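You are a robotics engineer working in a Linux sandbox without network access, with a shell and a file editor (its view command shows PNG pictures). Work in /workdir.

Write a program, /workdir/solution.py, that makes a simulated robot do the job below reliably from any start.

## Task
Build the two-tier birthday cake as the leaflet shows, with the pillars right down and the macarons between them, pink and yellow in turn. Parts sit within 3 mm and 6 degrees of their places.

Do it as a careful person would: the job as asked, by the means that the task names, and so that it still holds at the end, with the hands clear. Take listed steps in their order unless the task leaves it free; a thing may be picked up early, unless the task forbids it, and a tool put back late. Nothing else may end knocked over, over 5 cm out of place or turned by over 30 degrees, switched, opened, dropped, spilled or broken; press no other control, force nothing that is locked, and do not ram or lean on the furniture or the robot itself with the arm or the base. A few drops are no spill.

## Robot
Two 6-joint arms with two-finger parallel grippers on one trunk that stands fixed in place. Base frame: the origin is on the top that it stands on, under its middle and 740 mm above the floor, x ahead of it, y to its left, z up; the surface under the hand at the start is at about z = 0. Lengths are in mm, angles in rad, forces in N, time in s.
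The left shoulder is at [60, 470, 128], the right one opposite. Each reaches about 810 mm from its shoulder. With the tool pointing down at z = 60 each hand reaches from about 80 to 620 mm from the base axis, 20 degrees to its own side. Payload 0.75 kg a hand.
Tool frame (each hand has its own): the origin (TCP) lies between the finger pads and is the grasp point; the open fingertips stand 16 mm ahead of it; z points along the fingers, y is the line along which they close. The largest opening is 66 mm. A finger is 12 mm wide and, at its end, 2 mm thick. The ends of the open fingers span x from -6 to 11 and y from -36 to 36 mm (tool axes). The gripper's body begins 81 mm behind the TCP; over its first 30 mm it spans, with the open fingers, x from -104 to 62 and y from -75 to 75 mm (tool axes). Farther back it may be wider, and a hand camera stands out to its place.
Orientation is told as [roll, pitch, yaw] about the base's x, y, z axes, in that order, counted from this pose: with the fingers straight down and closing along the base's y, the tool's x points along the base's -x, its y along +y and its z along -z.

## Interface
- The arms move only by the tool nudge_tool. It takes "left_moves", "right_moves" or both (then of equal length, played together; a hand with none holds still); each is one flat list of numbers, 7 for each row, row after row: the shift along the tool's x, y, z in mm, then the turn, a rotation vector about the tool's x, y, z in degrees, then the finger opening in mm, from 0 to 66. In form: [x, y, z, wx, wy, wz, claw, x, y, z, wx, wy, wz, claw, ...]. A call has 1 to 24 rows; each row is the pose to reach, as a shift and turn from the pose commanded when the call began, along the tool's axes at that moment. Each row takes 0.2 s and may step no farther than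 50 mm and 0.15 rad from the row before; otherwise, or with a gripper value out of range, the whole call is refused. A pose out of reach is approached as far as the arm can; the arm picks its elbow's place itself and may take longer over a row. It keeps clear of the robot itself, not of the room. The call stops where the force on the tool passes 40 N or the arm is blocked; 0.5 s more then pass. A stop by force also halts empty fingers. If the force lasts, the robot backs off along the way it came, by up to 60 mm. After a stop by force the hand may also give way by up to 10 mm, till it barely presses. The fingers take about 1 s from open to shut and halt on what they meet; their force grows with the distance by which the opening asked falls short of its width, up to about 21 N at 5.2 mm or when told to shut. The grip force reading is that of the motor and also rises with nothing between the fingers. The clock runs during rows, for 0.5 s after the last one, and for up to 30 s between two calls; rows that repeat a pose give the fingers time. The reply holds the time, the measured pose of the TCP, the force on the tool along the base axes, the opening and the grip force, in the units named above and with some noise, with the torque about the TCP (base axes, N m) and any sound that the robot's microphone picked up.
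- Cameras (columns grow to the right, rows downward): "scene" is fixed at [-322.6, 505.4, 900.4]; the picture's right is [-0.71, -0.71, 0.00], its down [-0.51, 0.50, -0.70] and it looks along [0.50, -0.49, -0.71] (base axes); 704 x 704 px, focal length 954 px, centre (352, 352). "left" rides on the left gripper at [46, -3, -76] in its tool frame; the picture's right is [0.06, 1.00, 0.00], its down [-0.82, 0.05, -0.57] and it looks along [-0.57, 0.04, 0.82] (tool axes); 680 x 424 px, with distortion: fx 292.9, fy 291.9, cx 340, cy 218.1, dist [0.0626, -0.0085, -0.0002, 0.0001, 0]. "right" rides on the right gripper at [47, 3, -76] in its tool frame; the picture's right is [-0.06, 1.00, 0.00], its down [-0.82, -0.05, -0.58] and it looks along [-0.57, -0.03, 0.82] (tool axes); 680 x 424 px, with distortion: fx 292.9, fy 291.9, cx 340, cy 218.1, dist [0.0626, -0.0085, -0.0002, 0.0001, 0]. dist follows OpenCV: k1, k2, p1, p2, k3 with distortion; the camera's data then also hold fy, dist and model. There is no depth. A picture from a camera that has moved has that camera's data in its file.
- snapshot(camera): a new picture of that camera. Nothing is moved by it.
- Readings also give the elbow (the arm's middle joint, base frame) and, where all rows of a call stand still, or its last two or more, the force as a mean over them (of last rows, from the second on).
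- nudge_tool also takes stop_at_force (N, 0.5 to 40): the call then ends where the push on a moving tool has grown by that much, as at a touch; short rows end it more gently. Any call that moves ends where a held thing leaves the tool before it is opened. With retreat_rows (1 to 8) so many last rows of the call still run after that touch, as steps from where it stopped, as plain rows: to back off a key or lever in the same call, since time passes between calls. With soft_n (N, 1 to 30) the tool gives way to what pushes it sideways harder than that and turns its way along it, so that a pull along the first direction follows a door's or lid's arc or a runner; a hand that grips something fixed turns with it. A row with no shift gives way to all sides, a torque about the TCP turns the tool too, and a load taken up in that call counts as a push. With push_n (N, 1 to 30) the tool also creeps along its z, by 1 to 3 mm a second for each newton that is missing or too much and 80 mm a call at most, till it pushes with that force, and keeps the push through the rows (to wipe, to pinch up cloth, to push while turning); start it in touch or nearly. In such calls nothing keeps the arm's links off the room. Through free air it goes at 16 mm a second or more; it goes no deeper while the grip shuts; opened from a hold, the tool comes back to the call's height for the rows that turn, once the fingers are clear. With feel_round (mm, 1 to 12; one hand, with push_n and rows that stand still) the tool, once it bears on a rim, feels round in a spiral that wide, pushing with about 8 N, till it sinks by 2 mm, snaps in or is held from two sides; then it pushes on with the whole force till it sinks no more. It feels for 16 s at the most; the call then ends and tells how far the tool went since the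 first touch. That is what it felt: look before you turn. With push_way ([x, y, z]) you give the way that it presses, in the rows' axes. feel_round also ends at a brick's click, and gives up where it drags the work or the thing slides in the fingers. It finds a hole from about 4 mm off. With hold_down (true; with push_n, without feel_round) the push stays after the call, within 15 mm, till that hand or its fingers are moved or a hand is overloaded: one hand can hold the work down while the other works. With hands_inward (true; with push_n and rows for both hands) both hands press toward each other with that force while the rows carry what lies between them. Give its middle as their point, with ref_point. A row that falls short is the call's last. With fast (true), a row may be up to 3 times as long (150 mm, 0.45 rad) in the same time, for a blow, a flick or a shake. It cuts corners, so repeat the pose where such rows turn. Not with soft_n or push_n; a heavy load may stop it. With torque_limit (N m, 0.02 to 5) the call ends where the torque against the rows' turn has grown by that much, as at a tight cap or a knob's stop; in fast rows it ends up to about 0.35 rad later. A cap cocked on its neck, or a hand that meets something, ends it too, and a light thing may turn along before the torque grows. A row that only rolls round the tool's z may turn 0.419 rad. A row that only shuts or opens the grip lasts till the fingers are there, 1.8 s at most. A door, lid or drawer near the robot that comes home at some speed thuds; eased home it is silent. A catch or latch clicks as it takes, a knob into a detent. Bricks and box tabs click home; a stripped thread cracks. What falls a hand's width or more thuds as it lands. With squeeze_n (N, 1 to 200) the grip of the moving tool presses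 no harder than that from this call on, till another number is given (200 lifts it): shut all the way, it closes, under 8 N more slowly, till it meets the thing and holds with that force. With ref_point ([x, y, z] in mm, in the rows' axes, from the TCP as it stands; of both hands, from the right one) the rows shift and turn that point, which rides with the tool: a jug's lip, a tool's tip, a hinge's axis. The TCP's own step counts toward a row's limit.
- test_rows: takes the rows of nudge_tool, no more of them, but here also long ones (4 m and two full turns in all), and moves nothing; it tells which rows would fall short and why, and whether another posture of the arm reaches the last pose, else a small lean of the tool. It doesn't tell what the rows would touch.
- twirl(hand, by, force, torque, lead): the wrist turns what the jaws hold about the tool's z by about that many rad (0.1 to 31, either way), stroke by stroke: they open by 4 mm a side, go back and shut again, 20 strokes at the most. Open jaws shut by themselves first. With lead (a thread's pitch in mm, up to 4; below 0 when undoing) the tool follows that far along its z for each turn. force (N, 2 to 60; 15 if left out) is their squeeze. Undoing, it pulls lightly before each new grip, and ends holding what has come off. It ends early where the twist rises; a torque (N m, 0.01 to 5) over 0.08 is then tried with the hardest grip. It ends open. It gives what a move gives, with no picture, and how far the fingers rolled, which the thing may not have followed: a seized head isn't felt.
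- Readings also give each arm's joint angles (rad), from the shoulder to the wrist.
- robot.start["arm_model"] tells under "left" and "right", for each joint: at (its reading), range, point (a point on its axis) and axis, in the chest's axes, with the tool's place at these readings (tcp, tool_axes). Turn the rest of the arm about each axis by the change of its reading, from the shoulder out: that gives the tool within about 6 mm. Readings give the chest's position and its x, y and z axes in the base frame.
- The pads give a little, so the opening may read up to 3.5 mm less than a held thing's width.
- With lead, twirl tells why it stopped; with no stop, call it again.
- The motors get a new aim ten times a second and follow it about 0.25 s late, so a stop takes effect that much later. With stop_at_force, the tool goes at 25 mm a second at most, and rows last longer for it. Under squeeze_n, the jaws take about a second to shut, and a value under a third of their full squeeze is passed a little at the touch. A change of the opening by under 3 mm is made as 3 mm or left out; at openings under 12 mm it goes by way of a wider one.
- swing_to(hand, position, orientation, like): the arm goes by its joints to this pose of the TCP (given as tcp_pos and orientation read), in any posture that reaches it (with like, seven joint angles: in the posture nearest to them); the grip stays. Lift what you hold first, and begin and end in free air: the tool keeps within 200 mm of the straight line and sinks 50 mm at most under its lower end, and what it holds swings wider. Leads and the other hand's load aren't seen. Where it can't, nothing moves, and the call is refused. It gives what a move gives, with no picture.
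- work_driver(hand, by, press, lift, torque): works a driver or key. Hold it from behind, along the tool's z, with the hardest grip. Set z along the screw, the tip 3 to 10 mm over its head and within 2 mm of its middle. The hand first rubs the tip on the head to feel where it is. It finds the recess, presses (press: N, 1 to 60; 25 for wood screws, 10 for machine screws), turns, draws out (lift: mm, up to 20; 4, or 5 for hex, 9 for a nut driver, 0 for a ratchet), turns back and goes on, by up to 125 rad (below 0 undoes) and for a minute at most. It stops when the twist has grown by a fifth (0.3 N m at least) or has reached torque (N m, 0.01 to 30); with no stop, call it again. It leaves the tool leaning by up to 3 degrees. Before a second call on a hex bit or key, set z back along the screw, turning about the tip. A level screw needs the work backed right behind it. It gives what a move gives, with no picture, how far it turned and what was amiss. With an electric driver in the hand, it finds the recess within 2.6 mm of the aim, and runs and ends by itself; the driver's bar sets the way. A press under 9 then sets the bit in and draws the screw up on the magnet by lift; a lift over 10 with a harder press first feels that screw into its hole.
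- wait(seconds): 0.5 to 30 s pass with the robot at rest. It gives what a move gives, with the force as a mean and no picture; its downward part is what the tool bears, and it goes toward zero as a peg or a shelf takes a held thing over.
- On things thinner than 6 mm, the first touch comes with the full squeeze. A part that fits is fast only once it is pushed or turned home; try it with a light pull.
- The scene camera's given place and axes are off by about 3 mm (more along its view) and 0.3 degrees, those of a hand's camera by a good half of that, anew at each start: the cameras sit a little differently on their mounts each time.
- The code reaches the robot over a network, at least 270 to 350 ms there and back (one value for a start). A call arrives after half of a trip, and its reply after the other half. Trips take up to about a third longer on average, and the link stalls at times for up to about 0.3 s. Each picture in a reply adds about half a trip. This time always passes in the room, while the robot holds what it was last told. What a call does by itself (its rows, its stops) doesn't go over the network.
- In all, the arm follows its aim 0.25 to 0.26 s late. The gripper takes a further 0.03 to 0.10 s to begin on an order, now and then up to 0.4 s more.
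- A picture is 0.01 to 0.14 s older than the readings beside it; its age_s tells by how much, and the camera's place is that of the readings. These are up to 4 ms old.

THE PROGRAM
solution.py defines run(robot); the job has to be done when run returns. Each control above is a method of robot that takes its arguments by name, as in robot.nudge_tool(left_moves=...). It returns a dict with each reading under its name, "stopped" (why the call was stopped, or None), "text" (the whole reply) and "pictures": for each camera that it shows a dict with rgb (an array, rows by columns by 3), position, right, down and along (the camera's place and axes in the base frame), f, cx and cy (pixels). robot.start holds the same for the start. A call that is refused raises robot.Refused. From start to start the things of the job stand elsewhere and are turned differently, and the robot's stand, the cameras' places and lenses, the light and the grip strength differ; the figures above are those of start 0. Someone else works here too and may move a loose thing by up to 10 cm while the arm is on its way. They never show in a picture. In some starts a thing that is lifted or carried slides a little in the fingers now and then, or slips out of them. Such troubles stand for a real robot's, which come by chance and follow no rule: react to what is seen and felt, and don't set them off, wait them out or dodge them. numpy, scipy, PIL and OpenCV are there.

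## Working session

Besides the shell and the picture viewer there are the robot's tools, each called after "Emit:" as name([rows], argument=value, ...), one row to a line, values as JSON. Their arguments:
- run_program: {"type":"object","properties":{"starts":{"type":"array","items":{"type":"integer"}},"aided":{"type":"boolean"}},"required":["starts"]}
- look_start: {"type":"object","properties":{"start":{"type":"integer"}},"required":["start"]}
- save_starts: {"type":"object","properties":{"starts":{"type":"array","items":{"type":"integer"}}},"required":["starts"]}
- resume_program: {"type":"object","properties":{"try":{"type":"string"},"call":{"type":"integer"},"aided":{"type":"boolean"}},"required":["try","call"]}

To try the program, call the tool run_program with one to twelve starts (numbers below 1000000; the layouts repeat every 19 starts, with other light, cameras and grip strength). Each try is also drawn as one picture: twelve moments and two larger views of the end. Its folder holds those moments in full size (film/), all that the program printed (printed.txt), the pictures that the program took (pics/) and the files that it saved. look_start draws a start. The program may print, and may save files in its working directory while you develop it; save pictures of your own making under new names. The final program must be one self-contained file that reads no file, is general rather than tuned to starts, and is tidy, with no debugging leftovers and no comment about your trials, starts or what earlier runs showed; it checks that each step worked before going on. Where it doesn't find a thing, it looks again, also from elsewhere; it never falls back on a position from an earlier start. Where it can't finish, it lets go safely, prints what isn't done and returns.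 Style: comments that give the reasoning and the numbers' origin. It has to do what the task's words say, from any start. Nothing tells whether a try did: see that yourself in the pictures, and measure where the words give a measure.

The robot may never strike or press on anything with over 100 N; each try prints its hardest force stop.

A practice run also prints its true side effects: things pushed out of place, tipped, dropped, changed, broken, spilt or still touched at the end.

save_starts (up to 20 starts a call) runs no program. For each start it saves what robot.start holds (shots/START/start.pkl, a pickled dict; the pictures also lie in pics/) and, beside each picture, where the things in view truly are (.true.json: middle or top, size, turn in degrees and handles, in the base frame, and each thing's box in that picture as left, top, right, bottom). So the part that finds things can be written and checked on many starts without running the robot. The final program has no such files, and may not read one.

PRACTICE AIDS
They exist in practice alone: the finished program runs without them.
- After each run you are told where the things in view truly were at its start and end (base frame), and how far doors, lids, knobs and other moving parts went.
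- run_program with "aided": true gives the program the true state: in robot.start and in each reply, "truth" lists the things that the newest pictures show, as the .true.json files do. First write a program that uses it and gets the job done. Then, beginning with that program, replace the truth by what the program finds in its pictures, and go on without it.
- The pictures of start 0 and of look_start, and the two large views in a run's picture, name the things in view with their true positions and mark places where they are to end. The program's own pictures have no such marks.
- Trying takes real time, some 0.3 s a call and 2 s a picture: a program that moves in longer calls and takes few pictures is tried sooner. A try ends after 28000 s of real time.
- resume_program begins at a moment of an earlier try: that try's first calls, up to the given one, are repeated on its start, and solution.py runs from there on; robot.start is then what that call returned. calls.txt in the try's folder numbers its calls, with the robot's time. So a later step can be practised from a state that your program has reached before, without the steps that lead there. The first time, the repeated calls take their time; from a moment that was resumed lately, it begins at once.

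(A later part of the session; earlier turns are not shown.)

```bash
cd /workdir && cat src/10_geo* src/20_arm*
```

```text
import copy
import itertools

import cv2
import numpy as np
from scipy.spatial.distance import cdist
from scipy.spatial.transform import Rotation

# ------------------------------------------------------------------------------------------------
# Geometry. A pose is a 4 x 4 matrix; lengths are in mm.
# ------------------------------------------------------------------------------------------------

UP = np.array([0.0, 0.0, 1.0])
FINGERS_DOWN = np.diag([-1.0, 1.0, -1.0])      # the tool's axes at the orientation [0, 0, 0]
NONE = (-np.inf, None)                         # the score and the choice where there is no choice


def turn(vector):
    return cv2.Rodrigues(np.asarray(vector, float))[0]


def turn_of(matrix):
    return Rotation.from_matrix(matrix[:3, :3]).as_rotvec()


def pose(place=(0, 0, 0), axes=None):
    result = np.eye(4)
    result[:3, 3] = place
    if axes is not None:
        result[:3, :3] = axes
    return result


def inverse(frame):
    return pose(-frame[:3, :3].T @ frame[:3, 3], frame[:3, :3].T)


def apply(frame, points):
    return np.asarray(points, float) @ frame[:3, :3].T + frame[:3, 3]


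def shifted(frame, shift):
    return pose(frame[:3, 3] + shift, frame[:3, :3])


def small(six):
    """The pose of a shift (first three) and a rotation vector (last three)."""
    return pose(six[:3], turn(six[3:]))


def about_z(angle):
    return turn(UP * angle)


def heading(angle):
    return np.array([np.cos(angle), np.sin(angle), 0.0])


def bearing(vector):
    return np.arctan2(vector[1], vector[0])


def wrap(angle, period=2 * np.pi):
    return (angle + period / 2) % period - period / 2


def length(vector):
    return float(np.linalg.norm(vector))


def unit(vector):
    return np.asarray(vector, float) / max(length(vector), 1e-9)


def squared_up(axes):
    """The rotation nearest to axes that were given with few digits."""
    left, _, right = np.linalg.svd(np.asarray(axes, float))
    return left @ right


def angle_about(axis, start, end):
    """The turn about the axis that brings one direction as near as can be to another."""
    return np.arctan2(axis @ np.cross(start, end), start @ end - (start @ axis) * (end @ axis))


def between(start, end, part):
    swing = turn_of(end[:3, :3] @ start[:3, :3].T)
    return pose(start[:3, 3] + part * (end[:3, 3] - start[:3, 3]), turn(swing * part) @ start[:3, :3])


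def tool_axes(yaw, lean=0.0):
    """Fingers down, closing across the heading `yaw`, their tips leaning toward it by `lean`."""
    return about_z(yaw) @ turn([0, -lean, 0]) @ FINGERS_DOWN


def best(choices):
    """The (score, choice) pair with the highest score."""
    return max([NONE, *choices], key=lambda choice: choice[0])


class Unknown:
    """A few numbers to be estimated, with what is believed about them so far."""

    def __init__(self, value, spread):
        self.value = np.array(value, float)
        self.loosen(spread)

    def loosen(self, spread):
        self.cov = np.diag(np.broadcast_to(np.square(spread, dtype=float), self.value.shape))

    @property
    def spread(self):
        return np.sqrt(np.diag(self.cov))


# ------------------------------------------------------------------------------------------------
# The arms
# ------------------------------------------------------------------------------------------------

JOINTS = [0, 1, 3, 4, 5, 6]       # of the seven angles in a reading, the third is no joint
WIDE_OPEN = 66.0
SPARE_REACH = 14.0                # the last of the reach is kept for sag and corrections

# A joint comes to rest short of its command by its friction, and beyond it by its sag (rad, the
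# sag per unit of Arm.load). These are starting values; each arm learns the rest as it moves.
FRICTION = np.array([5.0, 12.0, 8.0, 3.0, 3.0, 5.0]) * 1e-3
SAG = np.array([0.0, 2.8, 3.3, 15.0, 5.0, 0.0]) * 1e-3
# A joint is left alone where its move would shift the fingers by under about a quarter of a mm.
DEAD_BAND = np.array([0.5, 0.6, 0.8, 1.5, 1.5, 4.0]) * 1e-3

# How far an arm truly is from its readings: six joint offsets (rad, largest at the wrist), the
# give of shoulder, elbow and wrist under their load, and the seat of the camera (the given
# "good half" of 3 mm and 0.3 degrees). The usual values are this robot's, as its cameras see it.
USUAL_CALIBRATION = np.r_[np.zeros(7), -0.0013, 0.005, 0, -1.0, np.zeros(4)]
CALIBRATION_SPREAD = np.r_[np.radians([0.9, 0.7, 0.8, 2.0, 2.0, 3.0]), 0.001, 0.002, 0.008,
                           1.5, 1.5, 2.0, np.radians([0.2, 0.2, 0.2])]


class Arm:
    """Kinematics of one arm, what it truly does, and what it was last told."""

    def __init__(self, side, start):
        model = start["arm_model"][side]
        chest = pose(start["chest position"], squared_up(np.transpose(start["chest axes"])))
        self.side = side
        self.points = apply(chest, np.array(model["point"])[JOINTS])
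        self.axes = np.array([unit(chest[:3, :3] @ model["axis"][j]) for j in JOINTS])
        self.zero = np.array(model["at"])[JOINTS]
        self.limits = np.array(model["range"])[JOINTS]
        self.home = chest @ pose(model["tcp"], squared_up(np.transpose(model["tool_axes"])))
        self.shoulder = self.points[1]
        self.wrist = apply(inverse(self.home), self.points[4])
        self.calibration = Unknown(USUAL_CALIBRATION, CALIBRATION_SPREAD)
        self.bias = np.zeros(6)                 # what the last picture showed beyond the calibration
        self.opening = WIDE_OPEN
        self.held = None
        self.gain = 1.0                         # what makes the work top grey in its camera
        self.way = np.zeros(6)                  # the way that each joint last moved
        self.learned = np.zeros((2, 6))         # what the friction model misses, down and up
        self.read(start)
        self.command = self.angles.copy()
        self.mounts = []
        self.note_mount(start["pictures"][side])

    def read(self, reply):
        side = self.side
        axes = Rotation.from_euler("xyz", reply[side + "_orientation"]).as_matrix() @ FINGERS_DOWN
        self.read_pose = pose(reply[side + "_tcp_pos"], axes)
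        # The tool's pose has more digits than the joint angles, so these are taken from it.
        self.angles = self.solve(self.read_pose, np.array(reply[side + "_joint angles"])[JOINTS], self.as_read)
        self.force = np.array(reply[side + "_contact_force"])
        # Around a held thing the pads give, and the fingers stand wider than they read.
        self.gap = max(reply[side + "_opening"], self.held.shape.width + 1 if self.held else 0)
        self.read_gap = reply[side + "_opening"]

    def note_mount(self, picture):
        """The camera's given place on the hand, as the median over the pictures so far."""
        mount = inverse(self.read_pose) @ given_pose(picture)
        self.mounts.append(np.r_[mount[:3, 3], turn_of(mount)])
        self.mount = small(np.median(self.mounts, axis=0))

    def chain(self, angles):
        """The tool's pose, and a point and the axis of each joint."""
        axes, shift = np.eye(3), np.zeros(3)
        points, lines = np.empty((6, 3)), np.empty((6, 3))
        for j in range(6):
            points[j], lines[j] = axes @ self.points[j] + shift, axes @ self.axes[j]
            step = turn(lines[j] * (angles[j] - self.zero[j]))
            axes, shift = step @ axes, step @ (shift - points[j]) + points[j]
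        return pose(shift, axes) @ self.home, points, lines

    def load(self, angles):
        """Gravity's torque on each joint, about in N m, from rough masses of arm and hand."""
        tool, points, lines = self.chain(angles)
        torque = np.zeros(6)
        for middle, mass, last in (((points[1] + points[2]) / 2, 0.8, 2), ((points[2] + points[4]) / 2, 0.7, 3),
                                   (apply(tool, [0, 0, -120]), 0.8, 6)):
            arms = middle - points[:last]
            torque[:last] += mass * (lines[:last, 1] * arms[:, 0] - lines[:last, 0] * arms[:, 1]) / 100
        return torque

    def as_read(self, angles):
        return self.chain(angles)

    def calibrated(self, angles):
        value = self.calibration.value
        give = np.array([0, value[6], value[7], value[8], value[8], 0])
        return self.chain(angles + value[:6] + give * self.load(angles))

    def truly(self, angles):
        tool, points, lines = self.calibrated(angles)
        return tool @ small(self.bias), points, lines

    @property
    def tool(self):
        """Where the tool truly is."""
        return self.truly(self.angles)[0]

    @property
    def keeps_level(self):
        """The top tier only hangs in the fingers; an arm that has it must not swing about."""
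        return self.held is not None and self.held.shape is TIER

    def frame(self, views=()):
        """The tool's pose as the arm's own view among these has it."""
        own = [view for view in views if view.arm is self]
        return own[0].tool if own else self.tool

    @property
    def camera(self):
        """The camera's true pose in the tool's frame."""
        return self.mount @ small(self.calibration.value[9:])

    def solve(self, goal, seed, model=None):
        """Joint angles near the seed that bring the tool to the goal, or as near as they can."""
        angles = np.array(seed, float)
        weight = np.array([1, 1, 1, 200, 200, 200.0])
        for _ in range(30):
            tool, points, lines = (model or self.truly)(angles)
            miss = np.r_[goal[:3, 3] - tool[:3, 3], turn_of(goal[:3, :3] @ tool[:3, :3].T)] * weight
            if length(miss) < 0.02:
                break
            slope = np.vstack([np.cross(lines, tool[:3, 3] - points).T, lines.T]) * weight[:, None]
            step = np.linalg.solve(slope.T @ slope + np.eye(6), slope.T @ miss)
            angles = np.clip(angles + step * min(1, 0.4 / np.abs(step).max()), *self.limits.T)
        return angles

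    def posture(self, goal):
        """The joint angles, elbow up, for a pose of the tool; None where the arm is not at ease.

        This is the closed form for the arm as read, which is near enough to plan with.
        """
        wrist = apply(goal, self.wrist) - self.shoulder
        upper, fore = self.points[2] - self.shoulder, self.points[4] - self.points[2]
        if not 150 < length(wrist) < length(upper) + length(fore) - SPARE_REACH or length(wrist[:2]) < 70:
            return None
        bend = np.arccos((wrist @ wrist - upper @ upper - fore @ fore) / (2 * length(upper) * length(fore)))
        steps = np.zeros(6)
        steps[0] = angle_about(self.axes[0], upper + fore, wrist)
        steps[2] = bend - angle_about(self.axes[2], upper, fore)
        swing, elbow = turn(self.axes[0] * steps[0]), turn(self.axes[2] * steps[2])
        steps[1] = angle_about(self.axes[1], upper + elbow @ fore, swing.T @ wrist)
        rest = (swing @ turn(self.axes[1] * steps[1]) @ elbow).T @ goal[:3, :3] @ self.home[:3, :3].T
        steps[4] = np.arccos(np.clip(self.axes[3] @ rest @ self.axes[5], -1, 1)) - self.zero[4]
        pitch = turn(self.axes[4] * steps[4])
        steps[3] = angle_about(self.axes[3], pitch @ self.axes[5], rest @ self.axes[5])
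        rest = (turn(self.axes[3] * steps[3]) @ pitch).T @ rest
        steps[5] = angle_about(self.axes[5], self.axes[4], rest @ self.axes[4])
        angles = wrap(self.zero + steps)
        # Clear of the joints' ends, and of the straight wrist, where two of them spin wildly.
        inside = (angles > self.limits[:, 0] + 0.12) & (angles < self.limits[:, 1] - 0.12)
        return angles if inside.all() and angles[4] > 0.3 else None

    def line(self, corners, seed=None):
        """The postures along straight lines through these poses, from the seed's posture on."""
        postures = [self.angles if seed is None else seed]
        start = self.truly(postures[0])[0]
        for end in corners:
            count = int(span(start, end) / 20) + 1
            for k in range(count):
                postures.append(self.solve(between(start, end, (k + 1) / count), postures[-1]))
            start = end
        return postures

    def paced(self, postures, step):
        """Postures along a way, the tool at most `step` mm on from each to the next, easing in and out."""
        fine = np.vstack([postures[0]] + [np.linspace(a, b, int(np.abs(b - a).max() / 0.1) + 2)[1:]
                                          for a, b in zip(postures, postures[1:])])
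        tools = [self.chain(angles)[0] for angles in fine]
        legs = np.maximum([span(a, b) for a, b in zip(tools, tools[1:])], 180 * np.abs(np.diff(fine, axis=0)).max(1))
        marks = np.r_[0, np.cumsum(legs + 1e-6)]
        count = int(np.ceil(marks[-1] / step))
        speeds = np.r_[0.5, np.ones(count - 1), 0.6, 0.25] if count > 1 else np.ones(1 + (marks[-1] > 5))
        ways = np.cumsum(speeds) / speeds.sum() * marks[-1]
        return np.transpose([np.interp(ways, marks, column) for column in fine.T])

    def lead(self, angles, way):
        """How far the command has to be ahead of these angles for a joint that moves this way."""
        learned = np.where(way > 0, self.learned[1], np.where(way < 0, self.learned[0], self.learned.mean(0)))
        return FRICTION * way - SAG * self.load(angles) + learned

    def commands(self, postures):
        """The joint commands under which the arm goes through these postures."""
        aim, way = self.angles.copy(), self.way.copy()
        # A joint that goes on the same way keeps the lead that it has now: if it stuck short of
        # its last aim, it is thereby pushed harder.
        rest = np.clip(self.command - aim - self.lead(aim, way),
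                       -0.6 * FRICTION - 0.004 * (way < 0), 0.6 * FRICTION + 0.004 * (way >= 0))
        result = []
        for wanted in postures:
            step = wanted - aim
            moves = np.abs(step) > DEAD_BAND
            rest = np.where(moves & (np.sign(step) != way), 0.0, rest * np.exp(-np.abs(step) / 0.2))
            way, aim = np.where(moves, np.sign(step), way), np.where(moves, wanted, aim)
            result.append(aim + self.lead(aim, way) + rest)
        return result, way

    def learn(self, before):
        """After a free move: note how much lead the joints that did move have turned out to need."""
        miss = self.command - self.angles - self.lead(self.angles, self.way)
        for j in np.flatnonzero(np.abs(self.angles - before) > 0.006):
            self.learned[int(self.way[j] > 0), j] += 0.3 * np.clip(miss[j], -FRICTION[j], FRICTION[j])


def given_pose(picture):
    return pose(picture["position"], squared_up(np.transpose([picture["right"], picture["down"], picture["along"]])))


def span(start, end):
    """The way between two poses in mm; a turn counts as the arc of a point 280 mm out."""
    return max(length(end[:3, 3] - start[:3, 3]), 280 * length(turn_of(inverse(start) @ end)))


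class Body:
    """Both arms: turns true poses into rows, and pictures into views."""

    def __init__(self, robot):
        self.robot = robot
        self.left, self.right = self.arms = Arm("left", robot.start), Arm("right", robot.start)

    def other(self, arm):
        return self.right if arm is self.left else self.left

    def take(self, reply):
        for arm in self.arms:
            arm.read(reply)
        return reply

    def anchor(self, arm):
        """Rows count from the commanded pose, which no reading tells; a swing to the spot sets it."""
        arm.way = np.zeros(6)
        arm.command = arm.angles + arm.lead(arm.angles, arm.way)
        goal = arm.chain(arm.command)[0]
        orientation = Rotation.from_matrix(goal[:3, :3] @ FINGERS_DOWN).as_euler("xyz")
        try:
            self.take(self.robot.swing_to(hand=arm.side, position=goal[:3, 3].tolist(), orientation=orientation.tolist(),
                                          like=np.insert(arm.angles, 2, 0.0).tolist()))
        except self.robot.Refused:
            # It refuses in touch with things. After a stop there, the robot counts from the measured pose.
            arm.command = arm.angles.copy()

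    def play(self, plans, **options):
        """Sends lists of joint commands, one list an arm. Returns the last reply."""
        count = max(len(plan) for plan in plans.values())
        steps = [{arm: plan[min(k, len(plan) - 1)] for arm, plan in plans.items()} for k in range(count)]
        rows, last = [], {arm: arm.command for arm in plans}
        for step in steps:
            # A row may step 50 mm and 0.15 rad at most.
            jumps = [inverse(arm.chain(last[arm])[0]) @ arm.chain(step[arm])[0] for arm in plans]
            parts = int(max(max(length(jump[:3, 3]) / 46, length(turn_of(jump)) / 0.138) for jump in jumps)) + 1
            rows += [{arm: last[arm] + (step[arm] - last[arm]) * (k + 1) / parts for arm in plans} for k in range(parts)]
            last = step
        for batch in np.array_split(rows, -(-len(rows) // 24)):
            moves = {}
            for arm in plans:
                back = inverse(arm.chain(arm.command)[0])
                shifts = [back @ arm.chain(row[arm])[0] for row in batch]
                moves[arm.side + "_moves"] = [float(v) for shift in shifts
                                              for v in (*shift[:3, 3], *np.degrees(turn_of(shift)), arm.opening)]
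            reply = self.take(self.robot.nudge_tool(**moves, **options))
            for arm in plans:
                arm.command = batch[-1][arm]
            if reply["stopped"]:
                dbg('   STOPPED', reply['stopped'], self.robot.n)
                for arm in plans:
                    self.anchor(arm)
                break
        return reply

    def follow(self, arm, legs, **options):
        """Takes an arm along legs of (postures, mm a row). Returns whether it ran to the end."""
        before = arm.angles
        plan, arm.way = arm.commands(np.vstack([arm.paced(*leg) for leg in legs]))
        if self.play({arm: plan}, **options)["stopped"]:
            return False
        arm.learn(before)
        return True

    def move(self, arm, *corners, step=25.0, **options):
        """Takes the true tool along straight lines through these poses."""
        return self.follow(arm, [(arm.line(corners), step)], **options)

    def settle(self, arm, goal, point=(0, 0, 0), sideways=0.8, upright=2.0, tries=5):
        """Corrects until a point of the tool is this near to its place. Returns what is left."""
        for attempt in range(tries + 1):
            miss = apply(goal, point) - apply(arm.tool, point)
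            if attempt == tries or (length(miss[:2]) <= sideways and abs(miss[2]) <= upright):
                return miss
            self.move(arm, goal, step=12.0)

    def grip(self, arm, opening, rows=1, **options):
        """Works the fingers alone. A limit on their squeeze lasts until another is given."""
        arm.opening = opening
        return self.play({arm: [arm.command] * rows}, **options)

    def look(self, arm):
        picture = self.robot.snapshot(camera=arm.side)["pictures"][arm.side]
        arm.note_mount(picture)
        view = View(picture, arm.gain, arm)
        for body in arm_bodies(arm, True) + arm_bodies(self.other(arm), False):
            view.cover(body)
        return view
```

```bash
cd /workdir && cat src/30_vision*
```

```text
# ------------------------------------------------------------------------------------------------
# Seeing: a thing's outline is drawn into the pictures where it is believed to be, the true edges
# are sought across it, and the beliefs are corrected until both agree.
# ------------------------------------------------------------------------------------------------

# What a calibrated arm's pose may still be off by in one picture (mm, rad).
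VIEW_SPREAD = np.r_[1.0, 1.0, 1.0, np.radians([0.2, 0.2, 0.2])]
FATTER = 0.7      # px by which blur and shading may move all of a piece's edges outward or inward
SURE = np.r_[0.01, 0.01, 0.01, 1e-4, 1e-4, 1e-4, 1e-4]

# A colour's tint is the log of one channel over another (red, green, blue), and the least it can be.
TINTS = {"blue": (2, 0, 0.15), "pink": (0, 1, 0.08), "red": (0, 1, 0.25), "yellow": (1, 2, 0.13), "gold": (1, 2, 0.13),
         "wood": (0, 2, 0.12)}


class View:
    """A picture, with the means to go between its pixels and the base frame."""

    def __init__(self, picture, gain, arm=None):
        self.arm = arm
        self.raw = picture["rgb"]
        self.height, self.width = self.raw.shape[:2]
        self.lens = np.array([[picture["f"], 0, picture["cx"] - 0.5],
                              [0, picture.get("fy", picture["f"]), picture["cy"] - 0.5], [0, 0, 1]])
        self.distortion = np.array(picture.get("dist", np.zeros(5)), float)
        self.given = given_pose(picture)
        self.error = Unknown(arm.bias if arm else np.zeros(6), VIEW_SPREAD)
        self.blocked = np.zeros(self.raw.shape[:2], np.uint8)
        if arm:
            self.angles = arm.solve(self.given @ inverse(arm.mount), arm.angles, arm.as_read)
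            self.gap = arm.gap
            self.cached = (None, None)
        self.balance(gain)

    def balance(self, gain):
        self.rgb = cv2.GaussianBlur(self.raw.astype(np.float32), (0, 0), 0.6) * np.float32(gain)

    @property
    def tool(self):
        key = self.arm.calibration.value.tobytes()
        if self.cached[0] != key:
            self.cached = (key, self.arm.calibrated(self.angles)[0])
        return self.cached[1] @ small(self.error.value)

    @property
    def camera(self):
        return self.tool @ self.arm.camera if self.arm else self.given @ small(self.error.value)

    def pixels(self, local):
        """Pixels of points in the camera's frame; NaN far outside of its field."""
        flat = local[..., :2] / np.maximum(local[..., 2:], 1e-3)
        square = np.sum(flat ** 2, axis=-1, keepdims=True)
        flat = flat * np.where(square < 4, 1 + self.distortion[0] * square + self.distortion[1] * square ** 2, np.nan)
        return flat * self.lens.diagonal()[:2] + self.lens[:2, 2]

    def project(self, points):
        return self.pixels(apply(inverse(self.camera), points))

    def cover(self, corners):
        """Marks what a convex body with these corners hides, with a rim of 2 px."""
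        local = apply(inverse(self.camera), corners)
        if local[:, 2].max() < 3:
            return
        flat = cv2.convexHull((local[:, :2] / np.maximum(local[:, 2:], 3)).astype(np.float32))
        area, part = cv2.intersectConvexConvex(flat, np.float32([[-1.3, -0.9], [1.3, -0.9], [1.3, 0.9], [-1.3, 0.9]]))
        if area > 0:
            border = np.linspace(part[:, 0], np.roll(part[:, 0], -1, axis=0), 8, axis=1).reshape(-1, 2)
            border = self.pixels(np.c_[border, np.ones(len(border))]).round().astype(np.int32)
            cv2.fillPoly(self.blocked, [border], 1)
            cv2.polylines(self.blocked, [border], True, 1, 4)

    def without(self, things):
        """The same view with these things masked out."""
        view = copy.copy(self)
        view.blocked = self.blocked.copy()
        for thing in things:
            for seat, (half_x, half_y, rounding, half_height) in thing.shape.solids:
                corners = cuboid(half_x, half_y, -half_height, half_height)[:, None] + ring(rounding, 0, 16)
                view.cover(apply(thing.frame() @ seat, corners.reshape(-1, 3)))
        return view

    def shows(self, pixels, margin=3):
        """Which pixels lie in the picture and not behind the robot."""
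        pixels = np.nan_to_num(pixels, nan=-99)
        x, y = pixels[..., 0], pixels[..., 1]
        inside = (x >= margin) & (y >= margin) & (x < self.width - 1 - margin) & (y < self.height - 1 - margin)
        rows, columns = np.clip(y, 0, self.height - 1).astype(int), np.clip(x, 0, self.width - 1).astype(int)
        return inside & (self.blocked[rows, columns] == 0)

    def sample(self, pixels, image=None):
        image = self.rgb if image is None else image
        flat = np.nan_to_num(pixels, nan=-99).astype(np.float32).reshape(-1, 2)
        padded = np.resize(flat, (-(-len(flat) // 512), 512, 2))
        values = cv2.remap(image, padded, None, cv2.INTER_LINEAR, borderMode=cv2.BORDER_REPLICATE)
        return values.reshape(-1, *image.shape[2:])[:len(flat)].reshape(*pixels.shape[:-1], *image.shape[2:])


def ramp(value, low, high):
    return np.clip((value - low) / (high - low), 0, 1)


def likeness(kind, rgb):
    """From 0 to 1: how much colours look like a kind of thing, the work top being grey at 128."""
    red, green, blue = (rgb[..., k] + 6 for k in range(3))
    if kind == "blue":
        return ramp(blue / red, 1.25, 1.7)
    if kind == "sponge":          # the inside of a hole, from tan at its rim to black
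        return np.maximum(ramp(red / blue, 1.05, 1.25), ramp(-green, -60, -40) * ramp(-blue / red, -1.3, -1.1))
    if kind == "white":
        return ramp(green, 150, 195) * ramp(-np.abs(np.log(red / blue)), -0.35, -0.22)
    if kind == "red":
        return ramp(red / green, 1.9, 2.6) * ramp(red, 50, 80)
    if kind == "pink":
        return ramp(red / green, 1.2, 1.42) * ramp(blue / green, 0.85, 1.0) * ramp(green, 45, 70)
    if kind == "yellow":
        return ramp(green / blue, 1.4, 1.9) * ramp(-red / green, -1.65, -1.45) * ramp(green, 45, 80)
    if kind == "gold":
        return ramp(green / blue, 1.25, 1.6) * ramp(red / green, 1.0, 1.1)
    if kind == "wood":
        return ramp(red / blue, 1.25, 1.5) * ramp(-red / green, -1.7, -1.5) * ramp(-green / blue, -2.1, -1.8)
    return ramp(-rgb.max(axis=-1), -85, -60)      # the robot's black


def edge_likeness(kind, inner, outer):
    """How much the colours on both sides of an edge look like the border of this kind of thing."""
    if kind == "sponge":
        glaze = np.maximum(ramp(outer[..., 2] / (outer[..., 0] + 6), 1.0, 1.2), ramp(outer[..., 1], 130, 170))
        return likeness(kind, inner) * glaze * ramp(outer[..., 2], 45, 65)
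    if kind in ("white", "floor"):      # in the hand's shadow white is dark, but it still has no hue
        hue = np.log((inner[..., 0] + 6) / (inner[..., 2] + 6))
        brighter = ramp(inner[..., 1] / (outer[..., 1] + 1), 0.92, 1.08)
        neutral = ramp(inner[..., 1], 35, 60) * ramp(-np.abs(hue), -0.42, -0.28)
        return neutral * (0.5 + 0.5 * brighter if kind == "white" else 1 - brighter)
    if kind == "black":
        return likeness(kind, inner) * ramp(outer.max(axis=-1) / (inner.max(axis=-1) + 6), 1.2, 1.6)
    # Glare washes a colour out and shade darkens it, but its tint stays stronger than that beside it.
    more, less, faint = TINTS[kind]
    inside, outside = (np.log((colour[..., more] + 6) / (colour[..., less] + 6)) for colour in (inner, outer))
    return ramp(inside, faint, 2 * faint) * ramp(inside - outside, faint / 2, 2 * faint) * (1 - 0.8 * likeness(kind, outer))


def ring(radius, height, count=32, middle=(0, 0)):
    angles = np.arange(count) * 2 * np.pi / count
    return np.c_[middle[0] + radius * np.cos(angles), middle[1] + radius * np.sin(angles), np.full(count, height)]


def turned(profile, count=32, middle=(0, 0)):
    """The corners of a convex round body with these (height, radius) pairs."""
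    return np.vstack([ring(radius, height, count, middle) for height, radius in profile])


class Thing:
    """A shape and its pose: a rough one and an estimated correction.

    A thing that a hand holds, or that sits in another thing, has its pose in that holder's frame.
    The correction's seventh number is the share by which the thing is squashed along its z.
    """

    def __init__(self, shape, frame, holder=None):
        self.shape, self.pieces = shape, shape.pieces
        self.put(frame, holder)

    def put(self, frame, holder=None, squash=0.0):
        self.holder = holder
        self.rough = inverse(holder.frame()) @ frame if holder else frame
        self.error = Unknown(np.r_[np.zeros(6), squash], SURE)

    def doubt(self, spread, axes=np.eye(3), pivot=(0, 0, 0)):
        """Keeps the pose, but lets it shift along these axes, and turn about them through its point `pivot`."""
        self.rough, squash = self.local, self.error.value[6]
        lever = np.eye(6)
        lever[:3, 3:] = np.cross(np.eye(3), pivot)
        ways = lever @ np.kron(np.eye(2), self.frame()[:3, :3].T @ axes)
        self.error = Unknown(np.r_[np.zeros(6), squash], np.r_[SURE[:6], 0.04 if squash > 0.01 else SURE[6]])
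        self.error.cov[:6, :6] += ways @ np.diag(np.square(spread, dtype=float)) @ ways.T
        return self

    @property
    def local(self):
        return self.rough @ small(self.error.value[:6])

    @property
    def holders(self):
        """What it rides on, and what that rides on in turn."""
        return [self.holder] + getattr(self.holder, "holders", []) if self.holder else []

    def frame(self, views=()):
        return self.holder.frame(views) @ self.local if self.holder else self.local

    def drawn(self, views=()):
        """Its frame, flattened by the squash, which leaves the level 8 mm up in place."""
        squash = self.error.value[6]
        return self.frame(views) @ pose(UP * 8 * squash, np.diag([1, 1, 1 - squash]))

    @property
    def place(self):
        return self.frame()[:3, 3]


def ahead_of(corners, depths, near=5.0):
    """The corners of what is left of a convex body in front of a camera."""
    ahead = depths > near
    behind, front = corners[~ahead], corners[ahead]
    pairs = np.argsort(cdist(behind, front), axis=1)[:, :3]
    parts = (near - depths[~ahead, None]) / (depths[ahead][pairs] - depths[~ahead, None])
    return np.vstack([front, (behind[:, None] + parts[..., None] * (front[pairs] - behind[:, None])).reshape(-1, 3)])


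def outline(view, pieces, frame, spacing=3.5):
    """Points on the pieces' silhouette: where on the thing, their outward normals, their pieces."""
    to_camera = inverse(view.camera) @ frame
    hulls = []
    for number, (kind, corners) in enumerate(pieces):
        local = apply(to_camera, corners)
        edge_on = kind in ("sponge", "floor") and unit(local.mean(axis=0)) @ unit(to_camera[:3, 2]) > -0.27
        if local[:, 2].max() > 20 and not edge_on:
            # The hull is taken without the lens's distortion, where straight edges are straight.
            corners = ahead_of(corners, local[:, 2])
            local = apply(to_camera, corners)
            flat = (local[:, :2] / local[:, 2:] * view.lens[0, 0]).astype(np.float32)
            order = cv2.convexHull(flat, returnPoints=False)[:, 0]
            hulls.append((number, kind, corners[order], flat[order], local[order, 2]))
    found = []
    for number, kind, corners, flat, depths in hulls:
        sides = np.roll(flat, -1, axis=0) - flat + 1e-6
        # The points are spread evenly over those parts of the hull's sides that lie in the picture.
        crossings = (np.array([[[-1]], [[1]]]) * view.lens[:2, 2] - flat) / sides
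        enter = np.clip(crossings.min(axis=0).max(axis=1), 0, 1)
        leave = np.clip(crossings.max(axis=0).min(axis=1), enter, 1)
        marks = np.r_[0, np.cumsum(np.linalg.norm(sides, axis=1) * (leave - enter))]
        if marks[-1] < 2:
            continue
        count = int(np.clip(marks[-1] / spacing, 16, 160))
        ways = (np.arange(count) + 0.5) * marks[-1] / count
        side = np.searchsorted(marks, ways) - 1
        after = (side + 1) % len(flat)
        part = enter[side] + (ways - marks[side]) / np.linalg.norm(sides[side], axis=1)
        spots = flat[side] + sides[side] * part[:, None]
        part = part * depths[side] / (part * depths[side] + (1 - part) * depths[after])
        points = corners[side] + (corners[after] - corners[side]) * part[:, None]
        normals = np.c_[sides[side, 1], -sides[side, 0]] / np.linalg.norm(sides[side], axis=1)[:, None]
        free = np.ones(count, bool)
        for other, other_kind, _, border, _ in hulls:
            if other != number and other_kind == kind:
                edges = np.roll(border, -1, axis=0) - border
                offsets = (spots + 1.5 * normals)[:, None] - border
                free &= ~(offsets[..., 0] * edges[:, 1] - offsets[..., 1] * edges[:, 0] < 0).all(axis=1)
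        # The normals in the picture proper follow from a small step along the silhouette.
        local = apply(to_camera, points)
        along = view.pixels(local + np.c_[-normals[:, 1], normals[:, 0], np.zeros(count)] * 0.01) - view.pixels(local)
        normals = np.c_[along[:, 1], -along[:, 0]] / np.linalg.norm(along, axis=1)[:, None]
        free &= view.shows(view.pixels(local))
        found.append((points[free], normals[free], np.full(free.sum(), number)))
    if not found:
        return np.zeros((0, 3)), np.zeros((0, 2)), np.zeros(0, int)
    return tuple(np.concatenate(column) for column in zip(*found))


def seek_edges(view, pixels, normals, kinds, reach):
    """The best edge within `reach` pixels along each normal, and whether there is one."""
    ways = np.arange(-reach - 3, reach + 3.01, 0.5)
    spots = pixels[:, None] + normals[:, None] * ways[:, None]
    colours, seen = view.sample(spots), view.shows(spots, 0)
    # The slope is taken over 2 px; the colours of both sides 2 px from the edge, past the blur.
    slope = np.linalg.norm(colours[:, 8:-4] - colours[:, 4:-8], axis=2)
    score = np.zeros_like(slope)
    for kind in set(kinds):
        rows = kinds == kind
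        score[rows] = edge_likeness(kind, colours[rows, 2:-10], colours[rows, 10:-2])
    score *= np.sqrt(ramp(slope, 8, 70)) * seen[:, 2:-10] * seen[:, 10:-2] * (1 - 0.4 * (ways[6:-6] / reach) ** 2)
    score[:, 1:-1] *= (slope[:, 1:-1] >= slope[:, :-2]) & (slope[:, 1:-1] >= slope[:, 2:])
    best = 1 + score[:, 1:-1].argmax(axis=1)
    rows = np.arange(len(best))
    before, peak, after = slope[rows, best - 1], slope[rows, best], slope[rows, best + 1]
    way = ways[6:-6][best] + 0.25 * np.clip((before - after) / np.minimum(before - 2 * peak + after, -1e-6), -1, 1)
    return pixels + normals * way[:, None], score[rows, best] > 0.2


def fit(views, things, reaches=(8, 5, 3, 2), also=(), room=None):
    """Corrects the things' poses, the views' own errors and `also` by what the views show.

    Returns, for each thing and view, how many outline points of each piece were in sight (not
    hidden in the room) and how many of these lie on an edge of their kind.
    """
    unknowns = [view.error for view in views] + [thing.error for thing in things] + list(also)
    slots, size = {}, 0
    for unknown in unknowns:
        slots[unknown] = np.arange(size, size + len(unknown.value))
        size += len(unknown.value)
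    # A view's error starts from its last value, but is expected to be nil; else it would creep.
    prior = np.concatenate([unknown.value * (k >= len(views)) for k, unknown in enumerate(unknowns)])
    scale = np.concatenate([unknown.spread for unknown in unknowns])
    belief = np.zeros((size, size))
    for unknown, slot in slots.items():
        belief[np.ix_(slot, slot)] = np.linalg.inv(unknown.cov / np.outer(scale[slot], scale[slot]))
    tally = {}
    for reach in reaches:
        matches = []
        for view, thing in itertools.product(views, things):
            frame = thing.drawn(views)
            points, normals, numbers = outline(view, thing.pieces, frame)
            if room and len(points):
                open_to_view = room.in_sight(view.camera[:3, 3], apply(frame, points), thing)
                points, normals, numbers = points[open_to_view], normals[open_to_view], numbers[open_to_view]
            count = len(thing.pieces)
            tally[thing, view] = np.bincount(numbers, minlength=count), np.zeros(count, int)
            if len(points):
                kinds = np.array([thing.pieces[number][0] for number in numbers])
                edges, good = seek_edges(view, view.project(apply(frame, points)), normals, kinds, reach)
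                if good.sum() >= 5:
                    matches.append((view, thing, points[good], normals[good], edges[good], numbers[good]))
        for _ in range(2):
            normal = belief.copy()
            pull = belief @ ((prior - np.concatenate([unknown.value for unknown in unknowns])) / scale)
            for view, thing, points, normals, edges, numbers in matches:
                def misses():
                    spots = view.project(apply(thing.drawn(views), points))
                    return np.nan_to_num(np.sum((spots - edges) * normals, axis=1))

                involved = [view] + [other for other in views if other.arm is thing.holder is not None][:1]
                used = {v.error for v in involved} | {v.arm.calibration for v in involved if v.arm}
                used |= {other.error for other in [thing] + thing.holders if other in things}
                miss, columns, slopes = misses(), [], []
                for unknown in (u for u in unknowns if u in used):
                    for k, column in enumerate(slots[unknown]):
                        unknown.value[k] += 0.01 * scale[column]
                        slopes.append((misses() - miss) / 0.01)
                        unknown.value[k] -= 0.01 * scale[column]
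                        columns.append(column)
                # Neighbouring edge points err alike, so each counts as if it were good to 1 px only.
                # What all the points of a piece miss in common is put down to its looking fatter.
                slopes, member, rest = np.array(slopes), numbers == np.arange(len(thing.pieces))[:, None], miss
                for _ in range(2):
                    weight = 1 / (1 + (rest / max(0.7, reach / 3)) ** 2)
                    common = member * weight / ((member @ weight)[:, None] + FATTER ** -2)
                    rest = miss - (common @ miss)[numbers]
                normal[np.ix_(columns, columns)] += (slopes * weight) @ (slopes - (slopes @ common.T)[:, numbers]).T
                pull[columns] -= slopes @ (weight * rest)
                tally[thing, view][1][:] = np.sum(member & (np.abs(rest) < 1.2), axis=1)
            step = np.linalg.solve(normal, pull) * scale
            for unknown, slot in slots.items():
                unknown.value += step[slot]
    cov = np.linalg.inv(normal) * np.outer(scale, scale)
    for unknown in unknowns[len(views):]:
        unknown.cov = cov[np.ix_(slots[unknown], slots[unknown])]
    return tally


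def agreement(tally, thing, unseen=0.0):
    """The share of a thing's outline in sight that the pictures bear out; `unseen` if little is in sight."""
    in_sight, borne_out = np.sum([np.sum(pair, axis=1) for (seen, _), pair in tally.items() if seen is thing], axis=0)
    return (borne_out + unseen * max(20 - in_sight, 0)) / max(in_sight, 20)
```

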